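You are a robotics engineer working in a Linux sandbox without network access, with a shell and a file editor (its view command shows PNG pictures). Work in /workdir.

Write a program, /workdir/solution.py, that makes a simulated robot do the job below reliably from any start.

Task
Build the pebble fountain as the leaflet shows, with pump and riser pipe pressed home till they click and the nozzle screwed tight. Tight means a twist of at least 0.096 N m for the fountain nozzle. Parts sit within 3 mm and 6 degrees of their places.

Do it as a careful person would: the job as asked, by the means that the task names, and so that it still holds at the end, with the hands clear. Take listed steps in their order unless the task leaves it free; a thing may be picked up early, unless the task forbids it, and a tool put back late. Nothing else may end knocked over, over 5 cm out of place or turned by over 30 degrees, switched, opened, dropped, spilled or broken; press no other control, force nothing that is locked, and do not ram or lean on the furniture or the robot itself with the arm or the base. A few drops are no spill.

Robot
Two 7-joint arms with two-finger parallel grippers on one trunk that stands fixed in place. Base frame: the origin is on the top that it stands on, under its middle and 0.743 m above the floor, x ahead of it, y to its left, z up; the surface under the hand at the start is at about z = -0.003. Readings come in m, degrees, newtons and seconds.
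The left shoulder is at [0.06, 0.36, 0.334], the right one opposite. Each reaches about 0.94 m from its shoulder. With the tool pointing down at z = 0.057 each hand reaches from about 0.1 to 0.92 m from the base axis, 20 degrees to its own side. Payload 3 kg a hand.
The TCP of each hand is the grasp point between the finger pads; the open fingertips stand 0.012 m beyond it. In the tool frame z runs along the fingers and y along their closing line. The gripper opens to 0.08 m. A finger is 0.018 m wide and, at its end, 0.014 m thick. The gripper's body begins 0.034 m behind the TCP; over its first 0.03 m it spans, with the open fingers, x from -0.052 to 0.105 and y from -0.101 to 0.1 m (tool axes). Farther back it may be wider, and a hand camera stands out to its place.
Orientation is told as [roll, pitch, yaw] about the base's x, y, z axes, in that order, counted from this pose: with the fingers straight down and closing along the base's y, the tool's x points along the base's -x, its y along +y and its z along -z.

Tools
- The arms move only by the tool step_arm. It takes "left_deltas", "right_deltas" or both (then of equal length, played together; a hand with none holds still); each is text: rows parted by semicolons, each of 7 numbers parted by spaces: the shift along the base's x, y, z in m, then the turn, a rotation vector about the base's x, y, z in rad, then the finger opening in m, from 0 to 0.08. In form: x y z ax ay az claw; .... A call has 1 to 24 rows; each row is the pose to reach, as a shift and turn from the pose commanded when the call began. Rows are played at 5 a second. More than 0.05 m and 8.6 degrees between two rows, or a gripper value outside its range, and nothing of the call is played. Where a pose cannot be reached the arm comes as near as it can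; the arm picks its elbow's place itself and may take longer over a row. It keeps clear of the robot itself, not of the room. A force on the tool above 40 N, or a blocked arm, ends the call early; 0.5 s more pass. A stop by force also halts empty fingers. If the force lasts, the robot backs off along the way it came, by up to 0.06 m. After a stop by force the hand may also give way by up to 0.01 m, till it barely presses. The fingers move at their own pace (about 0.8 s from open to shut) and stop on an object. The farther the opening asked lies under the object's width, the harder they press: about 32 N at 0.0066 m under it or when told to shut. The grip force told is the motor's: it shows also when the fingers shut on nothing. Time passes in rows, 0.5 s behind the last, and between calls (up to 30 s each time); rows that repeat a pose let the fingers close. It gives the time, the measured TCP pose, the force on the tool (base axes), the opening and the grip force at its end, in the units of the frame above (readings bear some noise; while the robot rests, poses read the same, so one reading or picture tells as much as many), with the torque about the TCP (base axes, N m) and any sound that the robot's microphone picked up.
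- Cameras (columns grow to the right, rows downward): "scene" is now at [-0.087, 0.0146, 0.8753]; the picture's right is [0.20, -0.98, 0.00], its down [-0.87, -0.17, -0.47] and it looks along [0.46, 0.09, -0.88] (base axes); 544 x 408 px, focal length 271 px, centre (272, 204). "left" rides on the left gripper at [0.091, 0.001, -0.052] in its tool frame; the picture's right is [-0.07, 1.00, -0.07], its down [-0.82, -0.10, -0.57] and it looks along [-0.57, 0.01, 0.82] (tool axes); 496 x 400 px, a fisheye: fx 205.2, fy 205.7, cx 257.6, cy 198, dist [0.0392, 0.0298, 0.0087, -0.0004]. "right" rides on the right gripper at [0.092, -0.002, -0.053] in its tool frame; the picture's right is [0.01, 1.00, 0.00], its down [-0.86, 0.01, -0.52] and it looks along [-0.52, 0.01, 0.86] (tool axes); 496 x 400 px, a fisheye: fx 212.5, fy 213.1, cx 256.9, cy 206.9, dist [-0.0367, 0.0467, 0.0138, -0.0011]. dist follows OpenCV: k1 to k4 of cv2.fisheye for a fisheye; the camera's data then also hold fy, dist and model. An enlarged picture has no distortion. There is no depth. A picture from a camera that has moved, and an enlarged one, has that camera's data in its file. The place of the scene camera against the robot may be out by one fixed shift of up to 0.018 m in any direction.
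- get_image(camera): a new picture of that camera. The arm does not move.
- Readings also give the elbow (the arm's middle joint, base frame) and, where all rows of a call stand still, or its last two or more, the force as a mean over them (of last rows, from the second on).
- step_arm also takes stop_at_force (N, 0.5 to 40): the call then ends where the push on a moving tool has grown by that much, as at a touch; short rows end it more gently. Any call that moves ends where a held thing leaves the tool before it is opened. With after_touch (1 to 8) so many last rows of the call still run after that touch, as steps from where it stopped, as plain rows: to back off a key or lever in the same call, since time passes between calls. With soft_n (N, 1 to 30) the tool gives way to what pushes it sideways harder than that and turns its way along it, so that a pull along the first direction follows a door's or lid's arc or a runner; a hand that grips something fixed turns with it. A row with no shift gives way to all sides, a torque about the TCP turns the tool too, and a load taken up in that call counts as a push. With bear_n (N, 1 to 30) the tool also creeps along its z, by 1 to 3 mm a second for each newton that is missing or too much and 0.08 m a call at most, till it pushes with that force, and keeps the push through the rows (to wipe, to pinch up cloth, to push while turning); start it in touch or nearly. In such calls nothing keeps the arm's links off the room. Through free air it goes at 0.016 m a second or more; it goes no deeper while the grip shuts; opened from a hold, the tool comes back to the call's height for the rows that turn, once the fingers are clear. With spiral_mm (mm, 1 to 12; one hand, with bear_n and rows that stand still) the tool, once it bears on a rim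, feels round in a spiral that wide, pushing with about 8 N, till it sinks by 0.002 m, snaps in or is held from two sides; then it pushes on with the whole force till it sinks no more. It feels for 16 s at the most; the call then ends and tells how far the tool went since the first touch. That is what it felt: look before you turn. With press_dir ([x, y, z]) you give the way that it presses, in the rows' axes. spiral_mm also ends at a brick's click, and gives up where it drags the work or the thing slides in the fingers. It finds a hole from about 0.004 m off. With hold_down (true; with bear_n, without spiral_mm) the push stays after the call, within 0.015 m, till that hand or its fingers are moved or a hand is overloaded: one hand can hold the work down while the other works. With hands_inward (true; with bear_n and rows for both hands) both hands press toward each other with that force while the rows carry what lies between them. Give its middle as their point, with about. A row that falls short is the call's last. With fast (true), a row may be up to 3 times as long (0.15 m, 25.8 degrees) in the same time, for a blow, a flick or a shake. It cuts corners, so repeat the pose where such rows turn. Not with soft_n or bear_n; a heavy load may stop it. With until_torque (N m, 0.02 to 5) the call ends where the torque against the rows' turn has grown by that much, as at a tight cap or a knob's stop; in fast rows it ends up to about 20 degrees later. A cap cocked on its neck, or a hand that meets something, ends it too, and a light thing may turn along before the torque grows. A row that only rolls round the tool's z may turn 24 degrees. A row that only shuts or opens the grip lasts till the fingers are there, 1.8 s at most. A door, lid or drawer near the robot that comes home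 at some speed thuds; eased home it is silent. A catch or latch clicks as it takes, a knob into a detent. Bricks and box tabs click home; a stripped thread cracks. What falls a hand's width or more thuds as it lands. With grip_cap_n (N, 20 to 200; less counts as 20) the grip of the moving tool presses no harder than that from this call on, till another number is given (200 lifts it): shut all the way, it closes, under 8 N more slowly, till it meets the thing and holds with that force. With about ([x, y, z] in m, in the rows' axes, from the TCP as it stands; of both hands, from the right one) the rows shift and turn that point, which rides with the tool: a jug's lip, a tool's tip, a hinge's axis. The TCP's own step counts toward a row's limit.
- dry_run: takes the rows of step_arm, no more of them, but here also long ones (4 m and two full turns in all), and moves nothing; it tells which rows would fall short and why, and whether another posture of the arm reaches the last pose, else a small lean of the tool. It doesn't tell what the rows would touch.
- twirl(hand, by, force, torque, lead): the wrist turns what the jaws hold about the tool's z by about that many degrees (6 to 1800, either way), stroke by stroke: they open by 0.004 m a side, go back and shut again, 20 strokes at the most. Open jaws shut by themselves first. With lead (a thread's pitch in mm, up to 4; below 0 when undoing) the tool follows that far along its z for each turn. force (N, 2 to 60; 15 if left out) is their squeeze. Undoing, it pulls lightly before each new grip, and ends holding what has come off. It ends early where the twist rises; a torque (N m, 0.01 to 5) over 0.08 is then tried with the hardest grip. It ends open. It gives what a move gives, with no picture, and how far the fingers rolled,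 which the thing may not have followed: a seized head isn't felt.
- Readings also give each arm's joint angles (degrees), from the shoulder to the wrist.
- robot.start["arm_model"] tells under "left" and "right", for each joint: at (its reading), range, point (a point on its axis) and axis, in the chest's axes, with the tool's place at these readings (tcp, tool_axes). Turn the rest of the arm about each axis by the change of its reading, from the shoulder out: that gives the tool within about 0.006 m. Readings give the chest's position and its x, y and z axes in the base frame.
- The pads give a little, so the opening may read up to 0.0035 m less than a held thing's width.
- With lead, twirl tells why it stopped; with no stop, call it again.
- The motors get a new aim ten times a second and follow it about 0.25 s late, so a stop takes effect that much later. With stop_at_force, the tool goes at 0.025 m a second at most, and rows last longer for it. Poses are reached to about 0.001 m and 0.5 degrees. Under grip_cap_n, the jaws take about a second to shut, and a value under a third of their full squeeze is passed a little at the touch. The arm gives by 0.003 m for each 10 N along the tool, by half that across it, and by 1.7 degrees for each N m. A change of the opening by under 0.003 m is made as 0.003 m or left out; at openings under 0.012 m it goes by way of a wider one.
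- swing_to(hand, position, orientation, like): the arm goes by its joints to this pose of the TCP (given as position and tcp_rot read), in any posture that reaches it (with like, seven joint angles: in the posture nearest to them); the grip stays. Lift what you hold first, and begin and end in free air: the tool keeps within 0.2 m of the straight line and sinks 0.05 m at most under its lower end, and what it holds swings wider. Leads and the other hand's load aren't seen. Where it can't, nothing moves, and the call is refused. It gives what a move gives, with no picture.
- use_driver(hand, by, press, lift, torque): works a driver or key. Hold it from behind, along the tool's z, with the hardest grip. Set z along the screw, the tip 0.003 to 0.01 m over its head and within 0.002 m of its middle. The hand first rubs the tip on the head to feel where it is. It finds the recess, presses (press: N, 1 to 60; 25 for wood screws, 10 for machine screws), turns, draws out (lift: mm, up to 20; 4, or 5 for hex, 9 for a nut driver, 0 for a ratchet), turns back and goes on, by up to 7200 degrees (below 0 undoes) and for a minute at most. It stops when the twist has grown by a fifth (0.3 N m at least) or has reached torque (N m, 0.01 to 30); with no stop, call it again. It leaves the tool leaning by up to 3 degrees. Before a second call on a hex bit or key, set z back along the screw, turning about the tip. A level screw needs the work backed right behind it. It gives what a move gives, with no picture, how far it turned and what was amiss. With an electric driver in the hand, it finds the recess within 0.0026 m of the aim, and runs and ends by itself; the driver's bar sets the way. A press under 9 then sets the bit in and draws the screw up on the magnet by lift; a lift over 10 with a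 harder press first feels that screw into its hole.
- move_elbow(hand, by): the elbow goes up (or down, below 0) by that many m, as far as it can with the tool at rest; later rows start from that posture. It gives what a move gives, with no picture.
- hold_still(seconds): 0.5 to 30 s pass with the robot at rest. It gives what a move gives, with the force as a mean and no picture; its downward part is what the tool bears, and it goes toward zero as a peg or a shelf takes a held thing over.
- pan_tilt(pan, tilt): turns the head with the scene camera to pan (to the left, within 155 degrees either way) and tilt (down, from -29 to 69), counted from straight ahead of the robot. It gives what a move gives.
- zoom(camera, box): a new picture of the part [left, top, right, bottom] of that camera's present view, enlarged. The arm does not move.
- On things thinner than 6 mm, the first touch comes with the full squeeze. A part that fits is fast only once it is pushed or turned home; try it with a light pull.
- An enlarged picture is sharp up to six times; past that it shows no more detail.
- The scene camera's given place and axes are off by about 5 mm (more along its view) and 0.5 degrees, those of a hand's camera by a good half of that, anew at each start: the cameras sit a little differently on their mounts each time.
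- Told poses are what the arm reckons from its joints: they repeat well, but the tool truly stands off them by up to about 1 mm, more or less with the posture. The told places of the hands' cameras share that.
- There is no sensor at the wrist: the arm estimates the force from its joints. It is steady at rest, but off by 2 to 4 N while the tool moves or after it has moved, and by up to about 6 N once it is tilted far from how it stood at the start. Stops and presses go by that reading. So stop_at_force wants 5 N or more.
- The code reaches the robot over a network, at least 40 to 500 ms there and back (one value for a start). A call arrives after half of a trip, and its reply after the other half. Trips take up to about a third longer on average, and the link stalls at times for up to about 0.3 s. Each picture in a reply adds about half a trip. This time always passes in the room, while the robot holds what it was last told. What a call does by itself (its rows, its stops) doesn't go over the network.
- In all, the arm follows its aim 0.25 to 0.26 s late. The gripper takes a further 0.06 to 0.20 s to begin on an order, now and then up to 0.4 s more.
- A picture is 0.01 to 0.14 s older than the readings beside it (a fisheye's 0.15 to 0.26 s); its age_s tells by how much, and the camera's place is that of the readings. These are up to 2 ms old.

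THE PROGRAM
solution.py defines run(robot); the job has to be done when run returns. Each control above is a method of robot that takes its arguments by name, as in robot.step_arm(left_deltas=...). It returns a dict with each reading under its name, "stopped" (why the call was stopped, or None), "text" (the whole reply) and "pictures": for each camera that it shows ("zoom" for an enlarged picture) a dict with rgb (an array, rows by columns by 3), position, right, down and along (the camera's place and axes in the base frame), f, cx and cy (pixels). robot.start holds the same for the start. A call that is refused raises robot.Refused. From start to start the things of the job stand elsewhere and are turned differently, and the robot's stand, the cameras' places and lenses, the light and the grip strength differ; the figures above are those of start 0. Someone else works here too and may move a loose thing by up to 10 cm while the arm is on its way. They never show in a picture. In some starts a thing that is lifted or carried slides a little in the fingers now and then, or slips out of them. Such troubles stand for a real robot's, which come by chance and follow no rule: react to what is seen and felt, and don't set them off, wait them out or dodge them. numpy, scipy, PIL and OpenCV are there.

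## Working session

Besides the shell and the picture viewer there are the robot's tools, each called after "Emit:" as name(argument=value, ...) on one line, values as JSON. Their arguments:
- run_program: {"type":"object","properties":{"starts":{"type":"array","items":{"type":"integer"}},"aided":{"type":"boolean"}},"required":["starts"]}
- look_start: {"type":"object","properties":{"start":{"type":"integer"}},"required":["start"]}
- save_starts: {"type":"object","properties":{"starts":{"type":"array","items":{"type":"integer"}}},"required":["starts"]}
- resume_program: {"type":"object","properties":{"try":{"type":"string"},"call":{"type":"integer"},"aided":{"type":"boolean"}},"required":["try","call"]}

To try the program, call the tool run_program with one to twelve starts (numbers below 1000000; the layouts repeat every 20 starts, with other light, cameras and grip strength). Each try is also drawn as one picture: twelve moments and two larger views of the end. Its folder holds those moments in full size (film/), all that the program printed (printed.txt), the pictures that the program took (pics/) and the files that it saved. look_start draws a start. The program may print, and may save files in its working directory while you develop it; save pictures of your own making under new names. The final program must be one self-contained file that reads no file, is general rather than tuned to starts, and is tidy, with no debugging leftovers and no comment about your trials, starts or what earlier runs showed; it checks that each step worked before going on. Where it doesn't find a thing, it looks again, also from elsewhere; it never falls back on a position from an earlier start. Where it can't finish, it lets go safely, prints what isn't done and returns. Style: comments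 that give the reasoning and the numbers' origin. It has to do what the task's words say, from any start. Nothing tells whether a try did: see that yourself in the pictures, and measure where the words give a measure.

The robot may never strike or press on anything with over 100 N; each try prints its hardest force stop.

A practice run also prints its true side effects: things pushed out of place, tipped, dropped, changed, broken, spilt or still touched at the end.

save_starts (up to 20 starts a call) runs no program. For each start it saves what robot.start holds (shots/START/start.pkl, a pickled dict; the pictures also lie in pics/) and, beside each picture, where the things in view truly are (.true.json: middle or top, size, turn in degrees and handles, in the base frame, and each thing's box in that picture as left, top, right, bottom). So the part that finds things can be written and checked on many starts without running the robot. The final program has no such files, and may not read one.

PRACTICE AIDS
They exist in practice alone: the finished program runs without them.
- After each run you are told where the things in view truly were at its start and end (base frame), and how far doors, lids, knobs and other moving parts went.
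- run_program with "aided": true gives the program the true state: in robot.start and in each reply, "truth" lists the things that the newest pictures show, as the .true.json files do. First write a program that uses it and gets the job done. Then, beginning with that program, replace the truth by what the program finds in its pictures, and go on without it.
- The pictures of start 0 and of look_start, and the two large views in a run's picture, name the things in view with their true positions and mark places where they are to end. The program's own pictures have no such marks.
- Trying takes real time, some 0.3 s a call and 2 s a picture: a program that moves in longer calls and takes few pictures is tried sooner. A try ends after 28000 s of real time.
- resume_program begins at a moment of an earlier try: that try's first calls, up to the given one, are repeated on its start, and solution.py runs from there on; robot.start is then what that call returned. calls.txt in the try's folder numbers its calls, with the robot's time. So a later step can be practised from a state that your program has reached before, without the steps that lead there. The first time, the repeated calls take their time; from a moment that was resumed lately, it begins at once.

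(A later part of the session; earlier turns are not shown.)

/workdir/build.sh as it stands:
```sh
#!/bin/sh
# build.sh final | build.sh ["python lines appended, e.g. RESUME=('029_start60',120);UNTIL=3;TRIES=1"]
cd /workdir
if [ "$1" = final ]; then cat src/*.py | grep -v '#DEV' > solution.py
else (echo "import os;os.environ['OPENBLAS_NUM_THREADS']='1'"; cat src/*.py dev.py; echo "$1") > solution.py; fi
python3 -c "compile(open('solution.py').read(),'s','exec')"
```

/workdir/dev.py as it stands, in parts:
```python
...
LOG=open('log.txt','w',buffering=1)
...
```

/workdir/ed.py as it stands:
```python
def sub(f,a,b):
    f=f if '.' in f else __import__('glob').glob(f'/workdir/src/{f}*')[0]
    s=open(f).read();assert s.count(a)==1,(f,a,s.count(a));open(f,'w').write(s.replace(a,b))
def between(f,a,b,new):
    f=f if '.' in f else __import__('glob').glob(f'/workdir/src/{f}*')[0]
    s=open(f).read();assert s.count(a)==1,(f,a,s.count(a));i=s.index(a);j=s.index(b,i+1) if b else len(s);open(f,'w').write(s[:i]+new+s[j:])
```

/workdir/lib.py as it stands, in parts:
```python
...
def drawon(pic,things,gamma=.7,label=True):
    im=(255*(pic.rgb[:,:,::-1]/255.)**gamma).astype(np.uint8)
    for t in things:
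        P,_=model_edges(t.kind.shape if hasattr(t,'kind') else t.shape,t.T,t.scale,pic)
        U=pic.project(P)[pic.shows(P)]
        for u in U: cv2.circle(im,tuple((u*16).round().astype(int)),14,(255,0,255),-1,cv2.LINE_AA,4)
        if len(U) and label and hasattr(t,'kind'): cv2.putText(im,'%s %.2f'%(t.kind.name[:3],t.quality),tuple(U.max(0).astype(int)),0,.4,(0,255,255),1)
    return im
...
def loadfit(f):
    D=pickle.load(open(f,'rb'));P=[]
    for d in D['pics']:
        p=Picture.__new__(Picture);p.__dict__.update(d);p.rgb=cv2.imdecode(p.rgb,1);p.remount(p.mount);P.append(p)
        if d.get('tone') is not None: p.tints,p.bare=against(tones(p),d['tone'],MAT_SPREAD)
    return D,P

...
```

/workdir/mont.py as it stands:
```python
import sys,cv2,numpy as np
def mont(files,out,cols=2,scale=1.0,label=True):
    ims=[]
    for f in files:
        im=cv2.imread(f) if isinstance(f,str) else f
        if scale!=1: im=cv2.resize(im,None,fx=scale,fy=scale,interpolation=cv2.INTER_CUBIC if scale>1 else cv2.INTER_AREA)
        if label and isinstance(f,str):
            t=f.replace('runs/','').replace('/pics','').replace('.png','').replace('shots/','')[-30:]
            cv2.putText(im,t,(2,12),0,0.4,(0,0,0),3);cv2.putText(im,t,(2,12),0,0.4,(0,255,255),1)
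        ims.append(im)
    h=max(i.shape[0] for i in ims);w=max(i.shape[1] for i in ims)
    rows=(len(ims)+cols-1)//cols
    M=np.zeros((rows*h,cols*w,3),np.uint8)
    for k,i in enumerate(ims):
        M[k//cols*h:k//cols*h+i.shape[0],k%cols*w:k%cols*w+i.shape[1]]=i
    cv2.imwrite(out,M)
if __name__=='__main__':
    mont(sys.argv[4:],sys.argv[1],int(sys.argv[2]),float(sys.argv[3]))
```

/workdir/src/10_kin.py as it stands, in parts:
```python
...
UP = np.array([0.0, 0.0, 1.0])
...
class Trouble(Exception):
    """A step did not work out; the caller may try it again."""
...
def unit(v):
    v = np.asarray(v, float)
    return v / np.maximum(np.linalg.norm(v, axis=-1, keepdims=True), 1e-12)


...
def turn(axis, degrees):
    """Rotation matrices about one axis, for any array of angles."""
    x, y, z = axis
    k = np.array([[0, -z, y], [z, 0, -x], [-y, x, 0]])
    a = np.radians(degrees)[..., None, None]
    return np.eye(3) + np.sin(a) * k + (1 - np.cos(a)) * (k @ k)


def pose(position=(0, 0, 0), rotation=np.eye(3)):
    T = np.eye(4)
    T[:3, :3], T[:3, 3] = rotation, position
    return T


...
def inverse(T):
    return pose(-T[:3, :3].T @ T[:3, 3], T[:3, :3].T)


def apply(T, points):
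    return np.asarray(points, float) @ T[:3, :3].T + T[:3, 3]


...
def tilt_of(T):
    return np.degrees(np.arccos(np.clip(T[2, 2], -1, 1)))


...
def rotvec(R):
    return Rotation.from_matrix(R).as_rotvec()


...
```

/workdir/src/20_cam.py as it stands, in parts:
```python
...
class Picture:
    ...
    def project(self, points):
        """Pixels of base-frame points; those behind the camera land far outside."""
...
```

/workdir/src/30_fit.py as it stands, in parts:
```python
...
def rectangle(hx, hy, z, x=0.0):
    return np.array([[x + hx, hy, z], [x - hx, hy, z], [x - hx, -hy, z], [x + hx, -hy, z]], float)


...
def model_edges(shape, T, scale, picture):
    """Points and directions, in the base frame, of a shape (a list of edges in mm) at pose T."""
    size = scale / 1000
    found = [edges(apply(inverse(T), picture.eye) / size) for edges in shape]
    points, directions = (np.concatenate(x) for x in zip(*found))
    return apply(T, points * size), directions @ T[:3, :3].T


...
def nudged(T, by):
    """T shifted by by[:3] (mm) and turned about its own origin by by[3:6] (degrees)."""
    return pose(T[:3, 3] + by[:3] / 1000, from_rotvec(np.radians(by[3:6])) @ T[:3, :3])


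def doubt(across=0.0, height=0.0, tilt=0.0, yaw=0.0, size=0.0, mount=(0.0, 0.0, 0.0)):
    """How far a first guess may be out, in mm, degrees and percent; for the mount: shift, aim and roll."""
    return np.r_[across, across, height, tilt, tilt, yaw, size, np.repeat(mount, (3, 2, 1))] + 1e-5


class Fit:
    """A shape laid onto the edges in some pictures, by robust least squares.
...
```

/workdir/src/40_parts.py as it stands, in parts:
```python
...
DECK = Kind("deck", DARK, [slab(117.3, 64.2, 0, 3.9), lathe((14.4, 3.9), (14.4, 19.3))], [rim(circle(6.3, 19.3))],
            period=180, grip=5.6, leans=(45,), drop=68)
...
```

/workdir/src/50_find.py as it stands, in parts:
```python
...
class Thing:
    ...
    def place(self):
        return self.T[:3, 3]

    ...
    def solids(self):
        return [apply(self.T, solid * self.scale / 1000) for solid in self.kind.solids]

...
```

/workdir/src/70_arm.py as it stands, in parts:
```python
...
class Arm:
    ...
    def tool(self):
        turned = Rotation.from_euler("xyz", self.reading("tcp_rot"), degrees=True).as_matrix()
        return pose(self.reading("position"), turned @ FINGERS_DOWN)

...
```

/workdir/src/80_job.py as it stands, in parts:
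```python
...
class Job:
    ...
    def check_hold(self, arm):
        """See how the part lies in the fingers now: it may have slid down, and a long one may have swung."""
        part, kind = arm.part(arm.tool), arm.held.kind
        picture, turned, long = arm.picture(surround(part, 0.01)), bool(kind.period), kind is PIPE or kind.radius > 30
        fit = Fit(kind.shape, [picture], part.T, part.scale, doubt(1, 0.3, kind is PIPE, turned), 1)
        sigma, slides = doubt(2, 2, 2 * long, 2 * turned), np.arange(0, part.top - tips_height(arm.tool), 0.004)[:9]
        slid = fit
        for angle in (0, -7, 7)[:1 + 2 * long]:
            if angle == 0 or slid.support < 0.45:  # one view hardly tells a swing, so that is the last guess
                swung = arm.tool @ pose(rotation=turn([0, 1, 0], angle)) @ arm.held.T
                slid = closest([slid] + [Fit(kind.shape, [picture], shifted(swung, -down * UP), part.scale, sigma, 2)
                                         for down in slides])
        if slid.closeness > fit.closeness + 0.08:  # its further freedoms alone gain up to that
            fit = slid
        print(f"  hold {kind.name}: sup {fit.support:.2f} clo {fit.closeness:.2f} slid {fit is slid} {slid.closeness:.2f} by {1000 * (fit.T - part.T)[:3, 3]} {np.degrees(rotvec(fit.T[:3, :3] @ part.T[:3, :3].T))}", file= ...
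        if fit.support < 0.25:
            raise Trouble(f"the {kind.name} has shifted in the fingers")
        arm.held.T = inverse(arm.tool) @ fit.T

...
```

View /workdir/tmp/w.png

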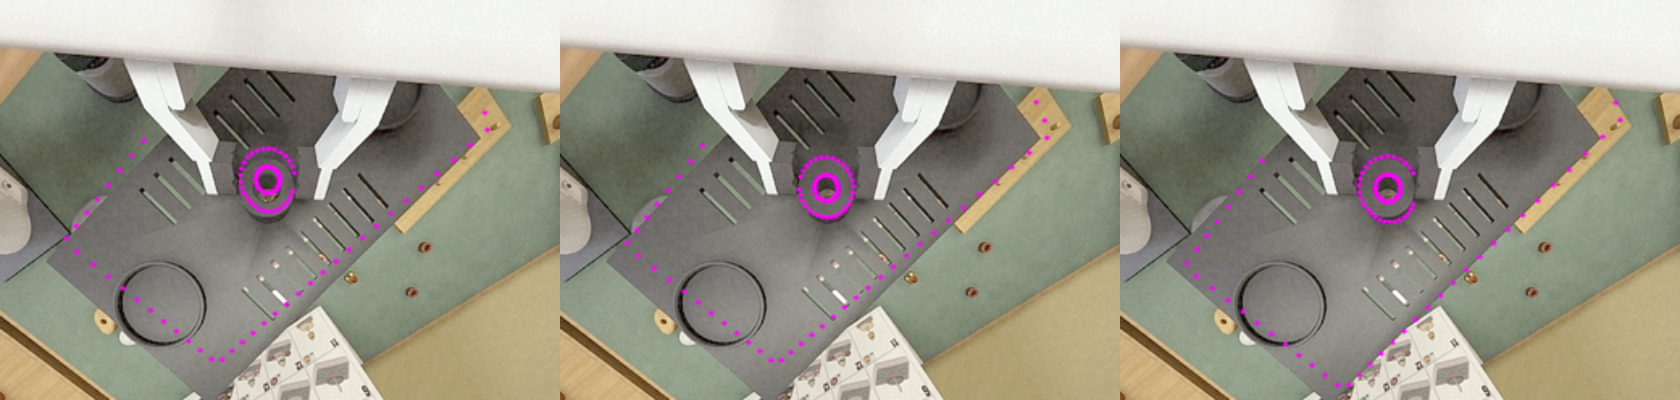

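```bash
cd /workdir && grep -n "class Kind" -A24 src/40_parts.py | cut -d- -f2- | head -30; cat > t31.py <<'EOF'
exec(open('lib.py').read())
D,P=loadfit('runs/079_start213/f04_033_hold.pkl');p=P[0];T0=D['T0'];sc=D['scale0'];tool=D['tools'][1]
D0,_=loadfit('runs/079_start213/f04_032_take.pkl');held=inverse(D0['tools'][1])@D0['T']
print([len(model_edges([s],T0,sc,p)[0]) for s in DECK.shape])
F=[]
for a in range(-40,41,5):
    T=tool@pose(rotation=turn([0,1,0],a))@held
    f=Fit(DECK.shape[:1],P,T,sc,doubt(2,2,4,4),8);g=Fit(DECK.shape,P,f.T,sc,doubt(2,2,2,2),2);F.append(g)
    print(a,'%.2f %.2f | %.2f %.2f'%(f.closeness,f.support,g.closeness,g.support),1000*(g.T-tool@held)[:3,3],np.degrees(rotvec(g.T[:3,:3]@(tool@held)[:3,:3].T))@tool[:3,:3])
EOF
./py t31.py; awk '/== step 4/{f=1} /^!!/{if(f)exit} f' runs/079_start213/log.txt | sed -n 10,22p | cut -c1-150
```

```text
5:class Kind:
    """A sort of part, in mm, with its origin in the middle of its underside.

    solids: convex clouds, the main body first;
    rims: further edges that show from afar; details: those that show instead from close by;
    period: the turn (degrees) after which it looks the same, 0 if it is round;
    grip: the height of the fingertips on it; grip_period: the turn between ways to close them on it;
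    leans: how the hand may lean to fit it; drop: how far it may slide into its seat by itself.
    """

    def __init__(self, name, colour, solids, rims=(), details=(), period=0, grip=1.6, grip_period=1, leans=(0,),
                 drop=0):
        self.name, self.colour, self.solids = name, np.array(colour).T, solids
        self.period, self.grip, self.grip_period, self.leans, self.drop = period, grip, grip_period, leans, drop
        outlines = [outline(solids[0])] + [outline(solid, 96 // max(3, len(solids))) for solid in solids[1:]]
        self.rough, self.shape = [*outlines, *rims], [*outlines, *(details or rims)]
        self.height = max(solid[:, 2].max() for solid in solids)
        self.radius = np.hypot(*solids[0].T[:2]).max()
        bulk = max(solids, key=lambda solid: np.ptp(solid, axis=0).prod())
        self.halves, self.waist = np.ptp(bulk, axis=0) / 2, (bulk[:, 2].min() + bulk[:, 2].max()) / 2

    def coloured(self, tints):
        return np.all((tints > self.colour[0]) & (tints < self.colour[1]), -1)


[64, 32, 32]
-40 0.25 0.38 | 0.25 0.41 [-10.13   6.62   4.75] [ -1.04 -35.56   1.66]
-35 0.29 0.41 | 0.26 0.36 [-8.51  5.95  5.1 ] [  1.27 -34.27   1.81]
-30 0.22 0.33 | 0.24 0.41 [-9.64  4.51  0.39] [  2.59 -31.77   3.66]
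-25 0.23 0.36 | 0.25 0.41 [-5.8   4.72  4.62] [  1.98 -26.31   0.83]
-20 0.20 0.33 | 0.24 0.39 [-4.    7.13 -1.29] [  0.07 -22.     1.9 ]
-15 0.20 0.38 | 0.28 0.41 [-0.57  3.98  0.89] [  1.66 -10.2    1.29]
-10 0.27 0.35 | 0.28 0.45 [-0.56  3.52 -1.32] [ 1.1  -7.68  1.41]
-5 0.54 0.68 | 0.41 0.59 [ 3.12 -0.13  2.24] [ 2.03  4.37 -2.49]
0 0.54 0.68 | 0.42 0.62 [ 3.16 -0.01  2.1 ] [ 1.93  4.43 -2.52]
5 0.67 0.78 | 0.43 0.66 [ 3.91 -2.51 -1.57] [ 2.43 10.59 -0.75]
10 0.67 0.76 | 0.43 0.61 [ 3.54 -3.09 -0.43] [ 2.95  9.9  -0.47]
15 0.53 0.63 | 0.46 0.59 [ 4.16 -3.64 -1.36] [-1.08 13.43 -1.81]
20 0.39 0.57 | 0.26 0.40 [ 3.81 -6.62 -1.92] [ 3.64 25.63  2.36]
25 0.34 0.50 | 0.25 0.41 [ 3.97 -6.7   0.81] [ 4.12 28.07  1.85]
30 0.24 0.38 | 0.29 0.47 [ 7.06 -6.15  5.04] [ 4.13 30.62 -1.15]
35 0.38 0.50 | 0.31 0.53 [11.89 -8.98  3.6 ] [-0.94 30.07 -0.12]
40 0.21 0.43 | 0.23 0.41 [ 12.06 -10.16   4.01] [ 0.57 40.99  1.08]
252 421 take<take<fetch r [224.7 371.3  15.8] F [-0.6, -1.0, -2.6] w 0.0376 0.1  
253 423 jaws<take<take<fetch r [224.8 371.2  15.8] F [-0.6, -1.8, -3.3] w 0.0293 33.6  
  fit 04_032_take deck sup 0.78/0.50 mv [ 0.  -0.7  0.1  0.1  0. ] at [222.4 372.7  -4.8] 95.2 sc 1.025
255 426 move<rise<lift_off r [224.3 371.   40.5] F [-2.0, -2.8, -4.7] w 0.0293 34.6  
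256 427 lift_off<take<take r [234.4 371.2  40.9] F [-1.8, -2.2, -4.0] w 0.0293 34.1  
257 430 lift_off<take<take r [234.7 371.2 180.2] F [0.6, -0.9, -4.5] w 0.0293 33.9  
258 433 swing_to<travel<visit<insert r [ 596.4 -109.2  385.7] F [-2.3, -0.7, -5.0] w 0.0293 34.3  
259 436 swing_to<travel<visit<insert r [ 359.5 -567.9  481.7] F [0.4, -0.3, -1.4] w 0.0291 34.1  
260 438 swing_to<travel<visit<insert r [ 504.5 -286.3  384.4] F [-0.2, 0.3, 0.6] w 0.029 34.1  
261 440 swing_to<travel<visit<insert r [333.7  97.5 291. ] F [-1.4, -1.4, 1.2] w 0.029 33.8  
262 442 move<visit<insert r [335.3 100.  290.4] F [-0.8, -1.7, 1.2] w 0.029 33.8  
  hold deck: sup 0.61 clo 0.34 slid True 0.34 by [  2.62  -2.59 -11.72] [ 0.96  1.34 -0.43]
  fit 04_033_hold deck sup 0.61/0.34 mv [ 2.6 -2.6  0.3  1.   1.3 -0.4] at [340.3  96.1 258.1] -79.0 sc 1.025
```

```bash
cd /workdir && cat > t31.py <<'EOF'
exec(open('lib.py').read())
D,P=loadfit('runs/079_start213/f04_033_hold.pkl');p=P[0];T0=D['T0'];sc=D['scale0'];tool=D['tools'][1]
D0,_=loadfit('runs/079_start213/f04_032_take.pkl');held=inverse(D0['tools'][1])@D0['T'];T0=tool@held
F=[];t=time.time()
for r in product(range(-30,31,10),range(-30,31,10),(-10,0,10)):
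    r=np.array(r)+1e-6;c=pose(apply(T0,.012*UP));T=c@pose(rotation=turn(unit(r),np.linalg.norm(r)))@inverse(c)@T0
    f=Fit(DECK.shape[:1],P,T,sc,doubt(2,2,4,4),8);g=Fit(DECK.shape,P,f.T,sc,doubt(3,3,2,2),3);F.append(g)
F.sort(key=lambda f:-f.closeness);print(time.time()-t)
for g in F[:6]: print('%.2f %.2f'%(g.closeness,g.support),1000*(g.T-tool@held)[:3,3],np.degrees(rotvec(g.T[:3,:3]@T0[:3,:3].T)),np.degrees(rotvec(g.T[:3,:3]@T0[:3,:3].T))@tool[:3,:3],'%.0f'%tilt_of(g.T))
ims=[drawon(p,[Thing(DECK,T,sc)],.55,False)[::-1,::-1] for T in (F[0].T,F[3].T)]
h,w=ims[0].shape[:2]
cv2.imwrite('tmp/w.png',np.hstack([cv2.resize(i[int(.15*h):int(.75*h),int(.15*w):int(.85*w)],(560,480)) for i in ims]))
EOF
./py t31.py
```

```text
3.935781955718994
0.52 0.70 [ 4.26 -4.27  5.24] [-20.12  -4.65  -4.47] [-13.3   14.99  -6.69] 21
0.51 0.69 [ 4.27 -4.29  5.25] [-20.11  -4.64  -4.47] [-13.3   14.98  -6.69] 21
0.48 0.63 [ 6.53 -4.37  3.09] [-24.17  -2.96  -6.66] [-17.9   15.81  -8.16] 24
0.47 0.67 [ 4.32 -4.42  2.82] [-22.35  -7.62  -5.05] [-13.88  18.69  -6.4 ] 24
0.44 0.60 [-4.58 -2.41  3.11] [ 6.6  30.57 11.01] [ -0.23 -29.   -16.07] 32
0.44 0.71 [ 4.37 -4.36  3.43] [-21.57  -7.68  -4.37] [-12.92  18.32  -6.42] 23
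```

View /workdir/tmp/w.png

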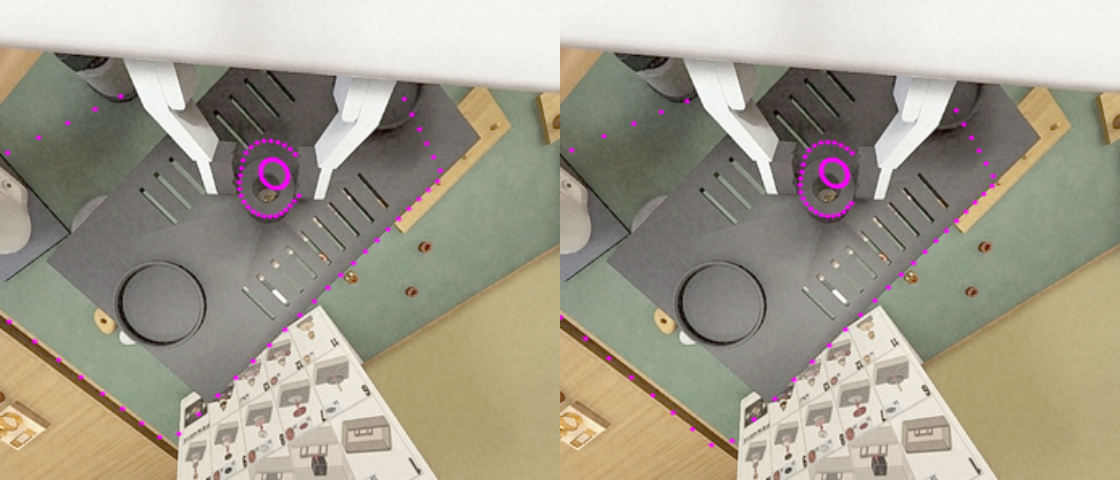

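```bash
cd /workdir && cat > t31.py <<'EOF'
exec(open('lib.py').read())
D,P=loadfit('runs/079_start213/f04_033_hold.pkl');p=P[0];T0=D['T0'];sc=D['scale0'];tool=D['tools'][1]
D0,_=loadfit('runs/079_start213/f04_032_take.pkl');held=inverse(D0['tools'][1])@D0['T'];T0=tool@held
px=np.array([(48,260),(480,140),(206,408),(267,188)])*[347/560,298/480]+74;px=495-px
C=np.r_[rectangle(117.3,64.2,3.9),[[0,0,19.3]]]*sc/1000;U=p.project(apply(T0,C))
idx=[np.linalg.norm(U-q,axis=1).argmin() for q in px];print(idx)
r=optimize.least_squares(lambda x:(p.project(apply(nudged(T0,x),C[idx]))-px).ravel(),np.zeros(6));print(r.x,abs(r.fun).max())
T=nudged(T0,r.x);f=Fit(DECK.shape[:1],P,T,sc,doubt(2,2,4,4),3);g=Fit(DECK.shape,P,T,sc,doubt(3,3,2,2),2)
for g in (f,g): print('%.2f %.2f'%(g.closeness,g.support),1000*(g.T-tool@held)[:3,3],np.degrees(rotvec(g.T[:3,:3]@T0[:3,:3].T))@tool[:3,:3],'%.0f'%tilt_of(g.T))
out=[]
for f in sorted(glob.glob('runs/0[4-7]*/f04_*_hold.pkl')):
    D,P=loadfit(f)
    if np.linalg.norm(np.ptp(P[0].project(Thing(DECK,D['T'],D['scale']).solids()[0]),axis=0))>900: continue
    out.append((round(Fit(DECK.shape[:1],P,D['T'],D['scale'],doubt(.5,.5,1,1),2).support,2),round(D['support'],2),f[5:8]+f[14:-9]))
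print(len(out),[(float(a),float(b),c) for a,b,c in sorted(out)[:16]],np.median([o[0] for o in out]))
EOF
./py t31.py
```

```text
[np.int64(3), np.int64(1), np.int64(0), np.int64(4)]
[  8.06  -4.98  -7.53  -6.78 -11.23   1.44] 0.24854123814282048
0.79 0.91 [ 7.04 -5.17 -6.67] [ 1.01 10.99 -1.21] 11
0.61 0.86 [ 7.02 -5.57 -6.62] [ 1.1  10.89 -1.09] 11
72 [(0.19, 0.61, '079213/f04_033'), (0.29, 0.57, '079213/f04_039'), (0.31, 0.6, '079213/f04_042'), (0.31, 0.61, '079213/f04_036'), (0.68, 0.6, '076213/f04_033'), (0.86, 0.85, '079208/f04_033'), (0.88, 0.82, '063181/f04_031'), (0.9, 0.81, '059170/f04_036'), (0.9, 0.84, '046102/f04_038'), (0.9, 0.84, '062192/f04_036'), (0.91, 0.8, '046108/f04_036'), (0.91, 0.81, '055171/f04_035'), (0.92, 0.76, '076213/f04_037'), (0.92, 0.85, '050121/f04_033'), (0.92, 0.86, '063198/f04_034'), (0.93, 0.78, '04377/f04_031')] 0.95
```

```bash
cd /workdir && cat > tmp/e.py <<'EOF'
exec(open('ed.py').read())
sub('80','''        if fit.support < 0.25:
            raise Trouble(f"the {kind.name} has shifted in the fingers")
''','''        # Half of the deck's edges are its hub's, which hardly show a swing; so its plate has to match by itself.
        askew = kind is DECK and Fit(kind.shape[:1], [picture], fit.T, fit.scale, doubt(0.5, 0.5, 1, 1), 2).support < 0.5
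        if fit.support < 0.25 or askew:
            raise Trouble(f"the {kind.name} has shifted in the fingers")
'''.replace('''        askew = kind is DECK and Fit(kind.shape[:1], [picture], fit.T, fit.scale, doubt(0.5, 0.5, 1, 1), 2).support < 0.5
        if fit.support < 0.25 or askew:
''','''        plate = kind is DECK and Fit(kind.shape[:1], [picture], fit.T, fit.scale, doubt(0.5, 0.5, 1, 1), 2)
        if fit.support < 0.25 or plate and plate.support < 0.5:
'''))
EOF
python3 tmp/e.py && cat > deck.py <<'EOF'
UNTIL=6
_ch=Job.check_hold;ONCE=[1]
def ch(s,arm):
    _ch(s,arm)
    if arm.held.kind is DECK and ONCE:
        ONCE.pop();arm.held.T=pose(rotation=turn([0,1,0],11*(-1)**int(1e7*abs(s.world.basin.place[0]))))@arm.held.T;raise Trouble('dev: deck swung')
Job.check_hold=ch
EOF
./build.sh "$(cat deck.py)" && echo built
```

```text
built
```

Emit:
run_program(starts=[213,209,211,204])

```text
start 213: the program ran to its end; ended at 732 s after 428 calls; force stops 0; side effects: none; picture: runs/080_start213/film.png
truly, at the start (base frame, m): fountain basin middle [0.337, 0.098, 0.027], turned -79.0 degrees; filter cartridge middle [0.14, 0.057, 0.012], turned -32.0 degrees; filter cartridge middle [0.223, 0.096, 0.012], turned 128.0 degrees; fountain deck middle [0.222, 0.373, 0.005], turned -85.0 degrees; candle cup middle [0.431, -0.154, 0.001], turned -94.0 degrees; tea light middle [0.486, 0.02, 0.003], turned 30.0 degrees; candle cup middle [0.455, -0.094, 0.001], turned -103.0 degrees; tea light middle [0.501, -0.279, 0.003], turned 105.0 degrees; grey pebble middle [0.169, -0.198, 0.004], turned 103.0 degrees; spacer ring middle [0.04, 0.227, 0.001], turned 7.0 degrees; red pebble middle [0.317, -0.095, 0.004], turned 8.0 degrees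; spacer ring middle [0.462, 0.136, 0.001], turned 6.0 degrees; white pebble middle [0.386, -0.295, 0.003], turned 103.0 degrees; spacer ring middle [0.556, 0.337, 0.001], turned -141.0 degrees; black pebble middle [0.278, -0.191, 0.003], turned -105.0 degrees; spacer ring middle [0.636, 0.277, 0.001], turned 1.0 degrees
truly, at the end (base frame, m): fountain basin middle [0.337, 0.097, 0.027], turned -79.0 degrees; fountain deck middle [0.337, 0.098, 0.059], turned -78.0 degrees; candle cup middle [0.431, -0.154, 0.001], turned -94.0 degrees; tea light middle [0.486, 0.02, 0.003], turned 30.0 degrees; candle cup middle [0.455, -0.094, 0.001], turned -103.0 degrees; tea light middle [0.501, -0.279, 0.003], turned 105.0 degrees; grey pebble middle [0.337, 0.096, 0.077], turned -79.0 degrees; spacer ring middle [0.04, 0.227, 0.001], turned 7.0 degrees; red pebble middle [0.317, -0.095, 0.004], turned 8.0 degrees; spacer ring middle [0.462, 0.136, 0.001], turned 6.0 degrees; white pebble middle [0.386, -0.295, 0.003], turned 103.0 degrees; spacer ring middle [0.556, 0.337, 0.001], turned -141.0 degrees; black pebble middle [0.278, -0.191, 0.003], turned -105.0 degrees; spacer ring middle [0.636, 0.277, 0.001], turned 1.0 degrees; yellow pebble middle [0.333, -0.334, 0.003], turned 148.0 degrees; riser pipe middle [0.337, 0.097, 0.124], turned 37.0 degrees
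dev: deck swung
steps 6 calls 428 real 654 cpu 107 MB 352

start 209: the program ran to its end; ended at 801 s after 486 calls; force stops 0; side effects: none; picture: runs/080_start209/film.png
truly, at the start (base frame, m): fountain basin middle [0.406, 0.021, 0.022], turned -105.0 degrees; filter cartridge middle [0.106, 0.16, 0.008], turned 121.0 degrees; filter cartridge middle [0.36, -0.15, 0.008], turned 174.0 degrees; fountain deck middle [0.325, 0.361, 0.001], turned 100.0 degrees; candle cup middle [0.422, -0.19, -0.002], turned 154.0 degrees; tea light middle [0.249, -0.446, -0.001], turned -108.0 degrees; candle cup middle [0.503, -0.344, -0.002], turned -28.0 degrees; tea light middle [0.449, -0.273, -0.001], turned 76.0 degrees; grey pebble middle [0.383, -0.381, 0.0], turned 89.0 degrees; spacer ring middle [0.649, 0.107, -0.003], turned -14.0 degrees; red pebble middle [0.099, -0.122, 0.0], turned 120.0 degrees; spacer ring middle [0.722, 0.259, -0.003], turned 169.0 degrees; white pebble middle [0.514, -0.171, 0.0], turned -119.0 degrees; spacer ring middle [0.538, 0.114, -0.003], turned -40.0 degrees; black pebble middle [0.24, -0.307, 0.0], turned 84.0 degrees; spacer ring middle [0.365, 0.203, -0.003], turned 64.0 degrees
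truly, at the end (base frame, m): fountain basin middle [0.406, 0.021, 0.022], turned -105.0 degrees; filter cartridge middle [0.396, -0.016, 0.018], turned -105.0 degrees; filter cartridge middle [0.416, 0.057, 0.018], turned -105.0 degrees; fountain deck middle [0.406, 0.021, 0.053], turned 75.0 degrees; candle cup middle [0.422, -0.19, -0.002], turned 154.0 degrees; tea light middle [0.249, -0.446, -0.001], turned -108.0 degrees; candle cup middle [0.503, -0.344, -0.002], turned -28.0 degrees; tea light middle [0.449, -0.273, -0.001], turned 76.0 degrees; grey pebble middle [0.406, 0.019, 0.072], turned -105.0 degrees; spacer ring middle [0.649, 0.107, -0.003], turned -14.0 degrees; red pebble middle [0.099, -0.122, 0.0], turned 120.0 degrees; spacer ring middle [0.722, 0.259, -0.003], turned 169.0 degrees; white pebble middle [0.514, -0.171, 0.0], turned -119.0 degrees; spacer ring middle [0.538, 0.114, -0.003], turned -40.0 degrees; black pebble middle [0.24, -0.307, 0.0], turned 84.0 degrees; spacer ring middle [0.365, 0.203, -0.003], turned 64.0 degrees
the fingers did not close on the filter
dev: deck swung
steps 6 calls 486 real 737 cpu 145 MB 386

start 211: the program ran to its end; ended at 1274 s after 632 calls; force stops 0; side effects: none; picture: runs/080_start211/film.png
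truly, at the start (base frame, m): fountain basin middle [0.314, 0.058, 0.024], turned -92.0 degrees; filter cartridge middle [0.45, -0.109, 0.009], turned 92.0 degrees; filter cartridge middle [0.187, -0.029, 0.009], turned -93.0 degrees; fountain deck middle [0.281, 0.336, 0.002], turned -89.0 degrees; candle cup middle [0.172, -0.26, -0.001], turned 153.0 degrees; tea light middle [0.461, 0.192, 0.0], turned -29.0 degrees; candle cup middle [0.474, -0.259, -0.001], turned 142.0 degrees; tea light middle [0.442, -0.339, 0.0], turned 160.0 degrees; grey pebble middle [0.328, -0.257, 0.001], turned -84.0 degrees; spacer ring middle [0.571, 0.408, -0.002], turned -141.0 degrees; red pebble middle [0.199, -0.145, 0.001], turned -92.0 degrees; spacer ring middle [0.517, 0.153, -0.002], turned -147.0 degrees; white pebble middle [0.362, -0.161, 0.001], turned -92.0 degrees; black pebble middle [0.226, -0.428, 0.001], turned 147.0 degrees; spacer ring middle [0.638, 0.145, -0.002], turned -122.0 degrees; yellow pebble middle [0.08, -0.186, 0.0], turned -105.0 degrees
truly, at the end (base frame, m): fountain basin middle [0.314, 0.058, 0.024], turned -92.0 degrees; fountain deck middle [0.314, 0.058, 0.055], turned -92.0 degrees; candle cup middle [0.172, -0.26, -0.001], turned 153.0 degrees; tea light middle [0.461, 0.192, 0.0], turned -29.0 degrees; candle cup middle [0.474, -0.259, -0.001], turned 142.0 degrees; tea light middle [0.442, -0.339, 0.0], turned 160.0 degrees; grey pebble middle [0.314, 0.057, 0.074], turned -92.0 degrees; spacer ring middle [0.571, 0.408, -0.002], turned -141.0 degrees; red pebble middle [0.199, -0.145, 0.001], turned -92.0 degrees; spacer ring middle [0.517, 0.153, -0.002], turned -147.0 degrees; white pebble middle [0.362, -0.161, 0.001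], turned -92.0 degrees; black pebble middle [0.226, -0.428, 0.001], turned 147.0 degrees; spacer ring middle [0.638, 0.145, -0.002], turned -122.0 degrees; yellow pebble middle [0.08, -0.186, 0.0], turned -105.0 degrees; riser pipe middle [0.314, 0.058, 0.119], turned 22.0 degrees; fountain nozzle middle [0.458, 0.038, 0.004], turned 109.0 degrees
the fingers did not close on the pump
no hand gets a good hold of the filter
dev: deck swung
steps 6 calls 632 real 1049 cpu 169 MB 393

start 204: the program ran to its end; ended at 1185 s after 593 calls; force stops 0; side effects: none; picture: runs/080_start204/film.png
truly, at the start (base frame, m): fountain basin middle [0.227, 0.113, 0.025], turned 5.0 degrees; filter cartridge middle [0.021, 0.199, 0.01], turned 131.0 degrees; filter cartridge middle [0.093, -0.111, 0.01], turned 179.0 degrees; fountain deck middle [0.21, 0.339, 0.004], turned -77.0 degrees; candle cup middle [0.46, -0.204, 0.0], turned -47.0 degrees; tea light middle [0.25, -0.037, 0.002], turned -12.0 degrees; candle cup middle [0.41, -0.281, 0.0], turned 4.0 degrees; tea light middle [0.43, 0.034, 0.002], turned -91.0 degrees; grey pebble middle [0.297, -0.156, 0.003], turned -87.0 degrees; spacer ring middle [0.317, 0.509, 0.0], turned 162.0 degrees; red pebble middle [0.45, -0.113, 0.003], turned 151.0 degrees; spacer ring middle [0.344, 0.434, 0.009], turned -46.0 degrees; white pebble middle [0.307, -0.273, 0.002], turned -51.0 degrees; spacer ring middle [0.459, 0.278, 0.0], turned -49.0 degrees; black pebble middle [0.122, -0.237, 0.002], turned 14.0 degrees; spacer ring middle [0.513, 0.427, 0.0], turned -62.0 degrees
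truly, at the end (base frame, m): fountain basin middle [0.227, 0.113, 0.025], turned 5.0 degrees; fountain deck middle [0.228, 0.113, 0.056], turned 5.0 degrees; candle cup middle [0.46, -0.204, 0.0], turned -47.0 degrees; tea light middle [0.25, -0.037, 0.002], turned -12.0 degrees; candle cup middle [0.41, -0.281, 0.0], turned 4.0 degrees; tea light middle [0.43, 0.034, 0.002], turned -91.0 degrees; grey pebble middle [0.226, 0.113, 0.074], turned -175.0 degrees; spacer ring middle [0.317, 0.509, 0.0], turned 162.0 degrees; red pebble middle [0.45, -0.113, 0.003], turned 151.0 degrees; spacer ring middle [0.344, 0.434, 0.009], turned -46.0 degrees; white pebble middle [0.307, -0.273, 0.002], turned -51.0 degrees; spacer ring middle [0.459, 0.278, 0.0], turned -49.0 degrees; black pebble middle [0.122, -0.237, 0.002], turned 14.0 degrees; spacer ring middle [0.513, 0.427, 0.0], turned -62.0 degrees; yellow pebble middle [0.014, -0.155, 0.002], turned -79.0 degrees; riser pipe middle [0.227, 0.113, 0.119], turned 33.0 degrees
the fingers did not close on the deck
no deck is to be seen
dev: deck swung
steps 6 calls 593 real 1013 cpu 205 MB 389
```

```bash
cd /workdir && ./build.sh final && cp solution.py final_v4.py && rm -rf src.bak10 && cp -r src src.bak10 && awk 'length>120' solution.py; grep -c "#DEV\|LOG\b\|pickle\|open(" solution.py; diff final_v3.py final_v4.py; md5sum solution.py; df -h /workdir | tail -1
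```

```text
0
1635a1636,1648
> def grips_beside(part, basin, leans):
>     """More such poses for a fallen part that lies against the basin: along its wall, with the very fingertips.
> 
>     Leaning fingers reach 15 mm past the grasp point, and the map keeps 3 mm off the wall."""
>     apart = -cv2.pointPolygonTest(basin.footprint(), tuple(1000 * part.middle[:2]), True) / 1000
>     deep = min(0.009, part.middle[2] - part.bottom - 0.0016)
>     if part.fallen and 0 < apart < 0.018:
>         back = min(0.0185 - apart, 0.013)
>         for lean, yaw in product(leans, yaw_of(basin.T) + np.arange(0, 360, 90)):
>             tool = upright(part.middle, yaw) @ pose([back * np.sign(lean), 0, 0], tool_axes(0, lean))
>             yield shifted(tool, (tool[2, 3] - tips_height(tool) - deep) * UP), deep / 2, EASY
> 
> 
1813c1826
<         for grip, spare, price in grips_on(part, leans, step):
---
>         for grip, spare, price in (*grips_on(part, leans, step), *grips_beside(part, self.world.basin, leans)):
2385a2399,2403
>     def hidden(self, arm, part):
>         """Whether the fountain hides most of a fallen part from a hand's camera."""
>         shown = arm.view_from(arm.tool).shows(skin(part.boxes(), 0.004), self.world.fountain())
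>         return part.fallen and shown.mean() < 0.25
> 
2388a2407,2408
>         if part.quality == CLOSE_UP and self.hidden(arm, part):  # it was seen from above; the fingers will check it
>             return
2400a2421,2422
>             if part.fallen:  # should it be found there again, the next look is from another side
>                 arm.failures.append(arm.tool)
2425c2447,2449
<         if part.tumbled:
---
>         if part.fallen:
>             picture.screens += self.world.fountain()
>         if part.tumbled or self.hidden(arm, part):
2476c2500,2502
<         if fit.support < 0.25:
---
>         # Half of the deck's edges are its hub's, which hardly show a swing; so its plate has to match by itself.
>         plate = kind is DECK and Fit(kind.shape[:1], [picture], fit.T, fit.scale, doubt(0.5, 0.5, 1, 1), 2)
>         if fit.support < 0.25 or plate and plate.support < 0.5:
ba924588b5fe9975f15c65407465ea15  solution.py
/dev/vda        252G   23G   59G  28% /
```

Emit:
run_program(starts=[233,234,235,236,237])

```text
start 233: the program ran to its end; ended at 1488 s after 885 calls; force stops 0; side effects: none; picture: runs/081_start233/film.png
truly, at the start (base frame, m): fountain basin middle [0.337, 0.098, 0.027], turned -79.0 degrees; filter cartridge middle [0.14, 0.057, 0.012], turned -32.0 degrees; filter cartridge middle [0.223, 0.097, 0.012], turned 128.0 degrees; fountain deck middle [0.222, 0.373, 0.005], turned -85.0 degrees; candle cup middle [0.431, -0.154, 0.001], turned -94.0 degrees; tea light middle [0.486, 0.02, 0.003], turned 30.0 degrees; candle cup middle [0.455, -0.094, 0.001], turned -103.0 degrees; tea light middle [0.501, -0.278, 0.003], turned 105.0 degrees; grey pebble middle [0.169, -0.198, 0.004], turned 103.0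 degrees; spacer ring middle [0.04, 0.227, 0.001], turned 7.0 degrees; red pebble middle [0.317, -0.095, 0.004], turned 8.0 degrees; spacer ring middle [0.462, 0.137, 0.001], turned 6.0 degrees; white pebble middle [0.386, -0.295, 0.003], turned 103.0 degrees; spacer ring middle [0.556, 0.338, 0.001], turned -141.0 degrees; black pebble middle [0.278, -0.191, 0.003], turned -105.0 degrees; spacer ring middle [0.636, 0.278, 0.001], turned 1.0 degrees
truly, at the end (base frame, m): fountain basin middle [0.337, 0.098, 0.027], turned -79.0 degrees; filter cartridge middle [0.344, 0.06, 0.022], turned 101.0 degrees; fountain deck middle [0.336, 0.098, 0.059], turned -79.0 degrees; candle cup middle [0.318, 0.188, 0.059], turned -23.0 degrees; tea light middle [0.353, 0.009, 0.064], turned 28.0 degrees; candle cup middle [0.354, 0.008, 0.059], turned -61.0 degrees; tea light middle [0.319, 0.188, 0.064], turned 86.0 degrees; grey pebble middle [0.337, 0.097, 0.077], turned -79.0 degrees; red pebble middle [0.337, 0.096, 0.107], turned -53.0 degrees; white pebble middle [0.336, 0.097, 0.137], turned -98.0 degrees; black pebble middle [0.336, 0.099, 0.165], turned -63.0 degrees; yellow pebble middle [0.337, 0.098, 0.194], turned -89.0 degrees; fountain pump middle [0.337, 0.098, 0.025], turned 101.0 degrees; fountain nozzle middle [0.337, 0.098, 0.215], turned -91.0 degrees; centre column middle [0.467, 0.621, 0.068], turned 92.0 degrees
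The fountain is built.

start 234: the program ran to its end; ended at 1527 s after 936 calls; force stops 0; side effects: none; picture: runs/081_start234/film.png
truly, at the start (base frame, m): fountain basin middle [0.361, 0.104, 0.027], turned -98.0 degrees; filter cartridge middle [0.135, 0.172, 0.013], turned 101.0 degrees; filter cartridge middle [0.259, 0.184, 0.013], turned 175.0 degrees; fountain deck middle [0.347, 0.399, 0.006], turned -98.0 degrees; candle cup middle [0.279, -0.282, 0.003], turned 56.0 degrees; tea light middle [0.34, -0.084, 0.004], turned 17.0 degrees; candle cup middle [0.184, -0.224, 0.003], turned 178.0 degrees; tea light middle [0.354, -0.307, 0.004], turned 77.0 degrees; grey pebble middle [0.037, -0.169, 0.005], turned 56.0 degrees; spacer ring middle [0.644, 0.377, 0.002], turned 57.0 degrees; red pebble middle [0.366, -0.4, 0.005], turned -43.0 degrees; spacer ring middle [0.195, 0.26, 0.002], turned -148.0 degrees; white pebble middle [0.545, 0.14, 0.004], turned -101.0 degrees; spacer ring middle [0.51, 0.385, 0.012], turned 60.0 degrees; black pebble middle [0.414, -0.196, 0.004], turned -113.0 degrees; spacer ring middle [0.636, 0.175, 0.002], turned 109.0 degrees
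truly, at the end (base frame, m): fountain basin middle [0.361, 0.104, 0.027], turned -98.0 degrees; fountain deck middle [0.361, 0.104, 0.057], turned -98.0 degrees; candle cup middle [0.348, 0.017, 0.058], turned -57.0 degrees; tea light middle [0.373, 0.191, 0.063], turned 159.0 degrees; candle cup middle [0.373, 0.191, 0.058], turned -145.0 degrees; tea light middle [0.348, 0.016, 0.063], turned 10.0 degrees; grey pebble middle [0.361, 0.103, 0.076], turned -98.0 degrees; red pebble middle [0.362, 0.103, 0.104], turned -73.0 degrees; spacer ring middle [0.361, 0.104, 0.174], turned -81.0 degrees; white pebble middle [0.36, 0.105, 0.132], turned -118.0 degrees; black pebble middle [0.361, 0.105, 0.16], turned -83.0 degrees; spacer ring middle [0.361, 0.104, 0.146], turned -34.0 degrees; yellow pebble middle [0.361, 0.105, 0.187], turned -108.0 degrees; fountain nozzle middle [0.361, 0.104, 0.208], turned -28.0 degrees
the pump is not where it seemed to be
The fountain is built.

start 235: the program ran to its end; ended at 1422 s after 874 calls; force stops 0; side effects: none; picture: runs/081_start235/film.png
truly, at the start (base frame, m): fountain basin middle [0.423, -0.178, 0.025], turned 178.0 degrees; filter cartridge middle [0.204, -0.137, 0.011], turned 161.0 degrees; filter cartridge middle [0.113, -0.123, 0.011], turned 24.0 degrees; fountain deck middle [0.22, 0.12, 0.004], turned 24.0 degrees; candle cup middle [0.211, -0.532, 0.001], turned -168.0 degrees; tea light middle [0.509, -0.574, 0.002], turned 157.0 degrees; candle cup middle [0.507, -0.352, 0.001], turned -151.0 degrees; tea light middle [0.496, -0.449, 0.002], turned -156.0 degrees; grey pebble middle [0.496, -0.684, 0.003], turned -74.0 degrees; spacer ring middle [0.581, -0.012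, 0.0], turned -157.0 degrees; red pebble middle [0.393, -0.337, 0.003], turned -67.0 degrees; spacer ring middle [0.194, -0.214, 0.0], turned 128.0 degrees; white pebble middle [0.157, -0.628, 0.003], turned 173.0 degrees; spacer ring middle [0.628, -0.172, 0.0], turned -155.0 degrees; black pebble middle [0.336, -0.474, 0.003], turned -104.0 degrees; spacer ring middle [0.438, 0.0, 0.01], turned 69.0 degrees
truly, at the end (base frame, m): fountain basin middle [0.423, -0.178, 0.025], turned 178.0 degrees; fountain deck middle [0.423, -0.178, 0.056], turned -2.0 degrees; candle cup middle [0.512, -0.181, 0.056], turned -110.0 degrees; tea light middle [0.512, -0.181, 0.062], turned 141.0 degrees; candle cup middle [0.335, -0.176, 0.056], turned 57.0 degrees; tea light middle [0.336, -0.175, 0.062], turned -68.0 degrees; grey pebble middle [0.424, -0.178, 0.074], turned -2.0 degrees; red pebble middle [0.425, -0.177, 0.103], turned 23.0 degrees; white pebble middle [0.423, -0.179, 0.131], turned -22.0 degrees; spacer ring middle [0.423, -0.178, 0.173], turned 130.0 degrees; black pebble middle [0.422, -0.178, 0.159], turned 14.0 degrees; yellow pebble middle [0.422, -0.177, 0.187], turned -12.0 degrees; fountain pump middle [0.423, -0.178, 0.023], turned 178.0 degrees; fountain nozzle middle [0.423, -0.178, 0.207], turned -149.0 degrees
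The fountain is built.

start 236: the program ran to its end; ended at 1423 s after 844 calls; force stops 1, the hardest at 40 N; side effects: none; picture: runs/081_start236/film.png
truly, at the start (base frame, m): fountain basin middle [0.33, -0.063, 0.031], turned -80.0 degrees; filter cartridge middle [0.2, -0.197, 0.017], turned 36.0 degrees; filter cartridge middle [0.547, -0.196, 0.017], turned -27.0 degrees; fountain deck middle [0.221, 0.176, 0.01], turned 174.0 degrees; candle cup middle [0.516, -0.112, 0.006], turned -103.0 degrees; tea light middle [0.545, -0.31, 0.008], turned 148.0 degrees; candle cup middle [0.455, -0.32, 0.006], turned -89.0 degrees; tea light middle [0.485, -0.419, 0.008], turned -101.0 degrees; grey pebble middle [0.235, -0.264, 0.009], turned 5.0 degrees; spacer ring middle [0.62, 0.264, 0.006], turned -8.0 degrees; red pebble middle [0.239, -0.399, 0.009], turned 86.0 degrees; spacer ring middle [0.491, -0.028, 0.006], turned -38.0 degrees; white pebble middle [0.343, -0.344, 0.008], turned -74.0 degrees; spacer ring middle [0.441, 0.174, 0.016], turned -36.0 degrees; black pebble middle [0.302, -0.458, 0.008], turned -114.0 degrees; spacer ring middle [0.517, 0.053, 0.006], turned -172.0 degrees
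truly, at the end (base frame, m): fountain basin middle [0.329, -0.063, 0.031], turned -80.0 degrees; fountain deck middle [0.33, -0.064, 0.063], turned 100.0 degrees; candle cup middle [0.345, -0.153, 0.063], turned 27.0 degrees; tea light middle [0.345, -0.153, 0.068], turned -22.0 degrees; candle cup middle [0.314, 0.026, 0.063], turned -33.0 degrees; tea light middle [0.314, 0.025, 0.068], turned 72.0 degrees; grey pebble middle [0.331, -0.065, 0.081], turned -78.0 degrees; spacer ring middle [0.329, -0.064, 0.182], turned -43.0 degrees; red pebble middle [0.33, -0.064, 0.111], turned -55.0 degrees; white pebble middle [0.329, -0.063, 0.14], turned -100.0 degrees; black pebble middle [0.328, -0.063, 0.168], turned -65.0 degrees; spacer ring middle [0.329, -0.063, 0.154], turned -83.0 degrees; yellow pebble middle [0.33, -0.063, 0.196], turned -90.0 degrees; fountain nozzle middle [0.329, -0.063, 0.217], turned -39.0 degrees
The fountain is built.

start 237: the program ran to its end; ended at 129 s after 101 calls; force stops 0; side effects: none; picture: runs/081_start237/film.png
truly, at the start (base frame, m): fountain basin middle [0.443, 0.139, 0.031], turned 167.0 degrees; filter cartridge middle [0.251, -0.062, 0.016], turned 73.0 degrees; filter cartridge middle [0.312, -0.131, 0.016], turned 174.0 degrees; fountain deck middle [0.378, 0.431, 0.009], turned -85.0 degrees; candle cup middle [0.422, -0.272, 0.005], turned -176.0 degrees; tea light middle [0.145, -0.158, 0.007], turned -42.0 degrees; candle cup middle [0.387, -0.15, 0.005], turned 96.0 degrees; tea light middle [0.224, 0.102, 0.007], turned 176.0 degrees; grey pebble middle [0.142, -0.054, 0.008], turned -47.0 degrees; spacer ring middle [0.764, 0.284, 0.005], turned 63.0 degrees; red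 pebble middle [0.353, -0.243, 0.008], turned 78.0 degrees; spacer ring middle [0.77, 0.388, 0.005], turned 140.0 degrees; white pebble middle [0.234, -0.204, 0.007], turned 8.0 degrees; spacer ring middle [0.298, 0.272, 0.005], turned -23.0 degrees; black pebble middle [0.388, -0.043, 0.007], turned -113.0 degrees; spacer ring middle [0.567, 0.543, 0.005], turned 16.0 degrees
truly, at the end (base frame, m): fountain basin middle [0.443, 0.139, 0.031], turned 167.0 degrees; filter cartridge middle [0.251, -0.062, 0.016], turned 73.0 degrees; filter cartridge middle [0.312, -0.131, 0.016], turned 174.0 degrees; fountain deck middle [0.378, 0.431, 0.009], turned -85.0 degrees; candle cup middle [0.422, -0.272, 0.005], turned -176.0 degrees; tea light middle [0.145, -0.158, 0.007], turned -42.0 degrees; candle cup middle [0.387, -0.15, 0.005], turned 96.0 degrees; tea light middle [0.224, 0.102, 0.007], turned 176.0 degrees; grey pebble middle [0.142, -0.054, 0.008], turned -47.0 degrees; spacer ring middle [0.764, 0.284, 0.005], turned 63.0 degrees; red pebble middle [0.353, -0.243, 0.008], turned 78.0 degrees; spacer ring middle [0.77, 0.388, 0.005], turned 140.0 degrees; white pebble middle [0.234, -0.204, 0.007], turned 8.0 degrees; spacer ring middle [0.298, 0.272, 0.005], turned -23.0 degrees; black pebble middle [0.388, -0.043, 0.007], turned -113.0 degrees; spacer ring middle [0.567, 0.543, 0.005], turned 16.0 degrees
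the views of the basin do not agree
the left hand cannot look at the basin
the views of the basin do not agree
the views of the basin do not agree
the views of the basin do not agree
the left hand cannot look at the basin
the views of the basin do not agree
the views of the basin do not agree
Not done: pump, filter, filter, pipe, deck, grey pebble, ring, red pebble, ring, white pebble, ring, black pebble, ring, yellow pebble, nozzle, cup, cup, tea light, tea light
```

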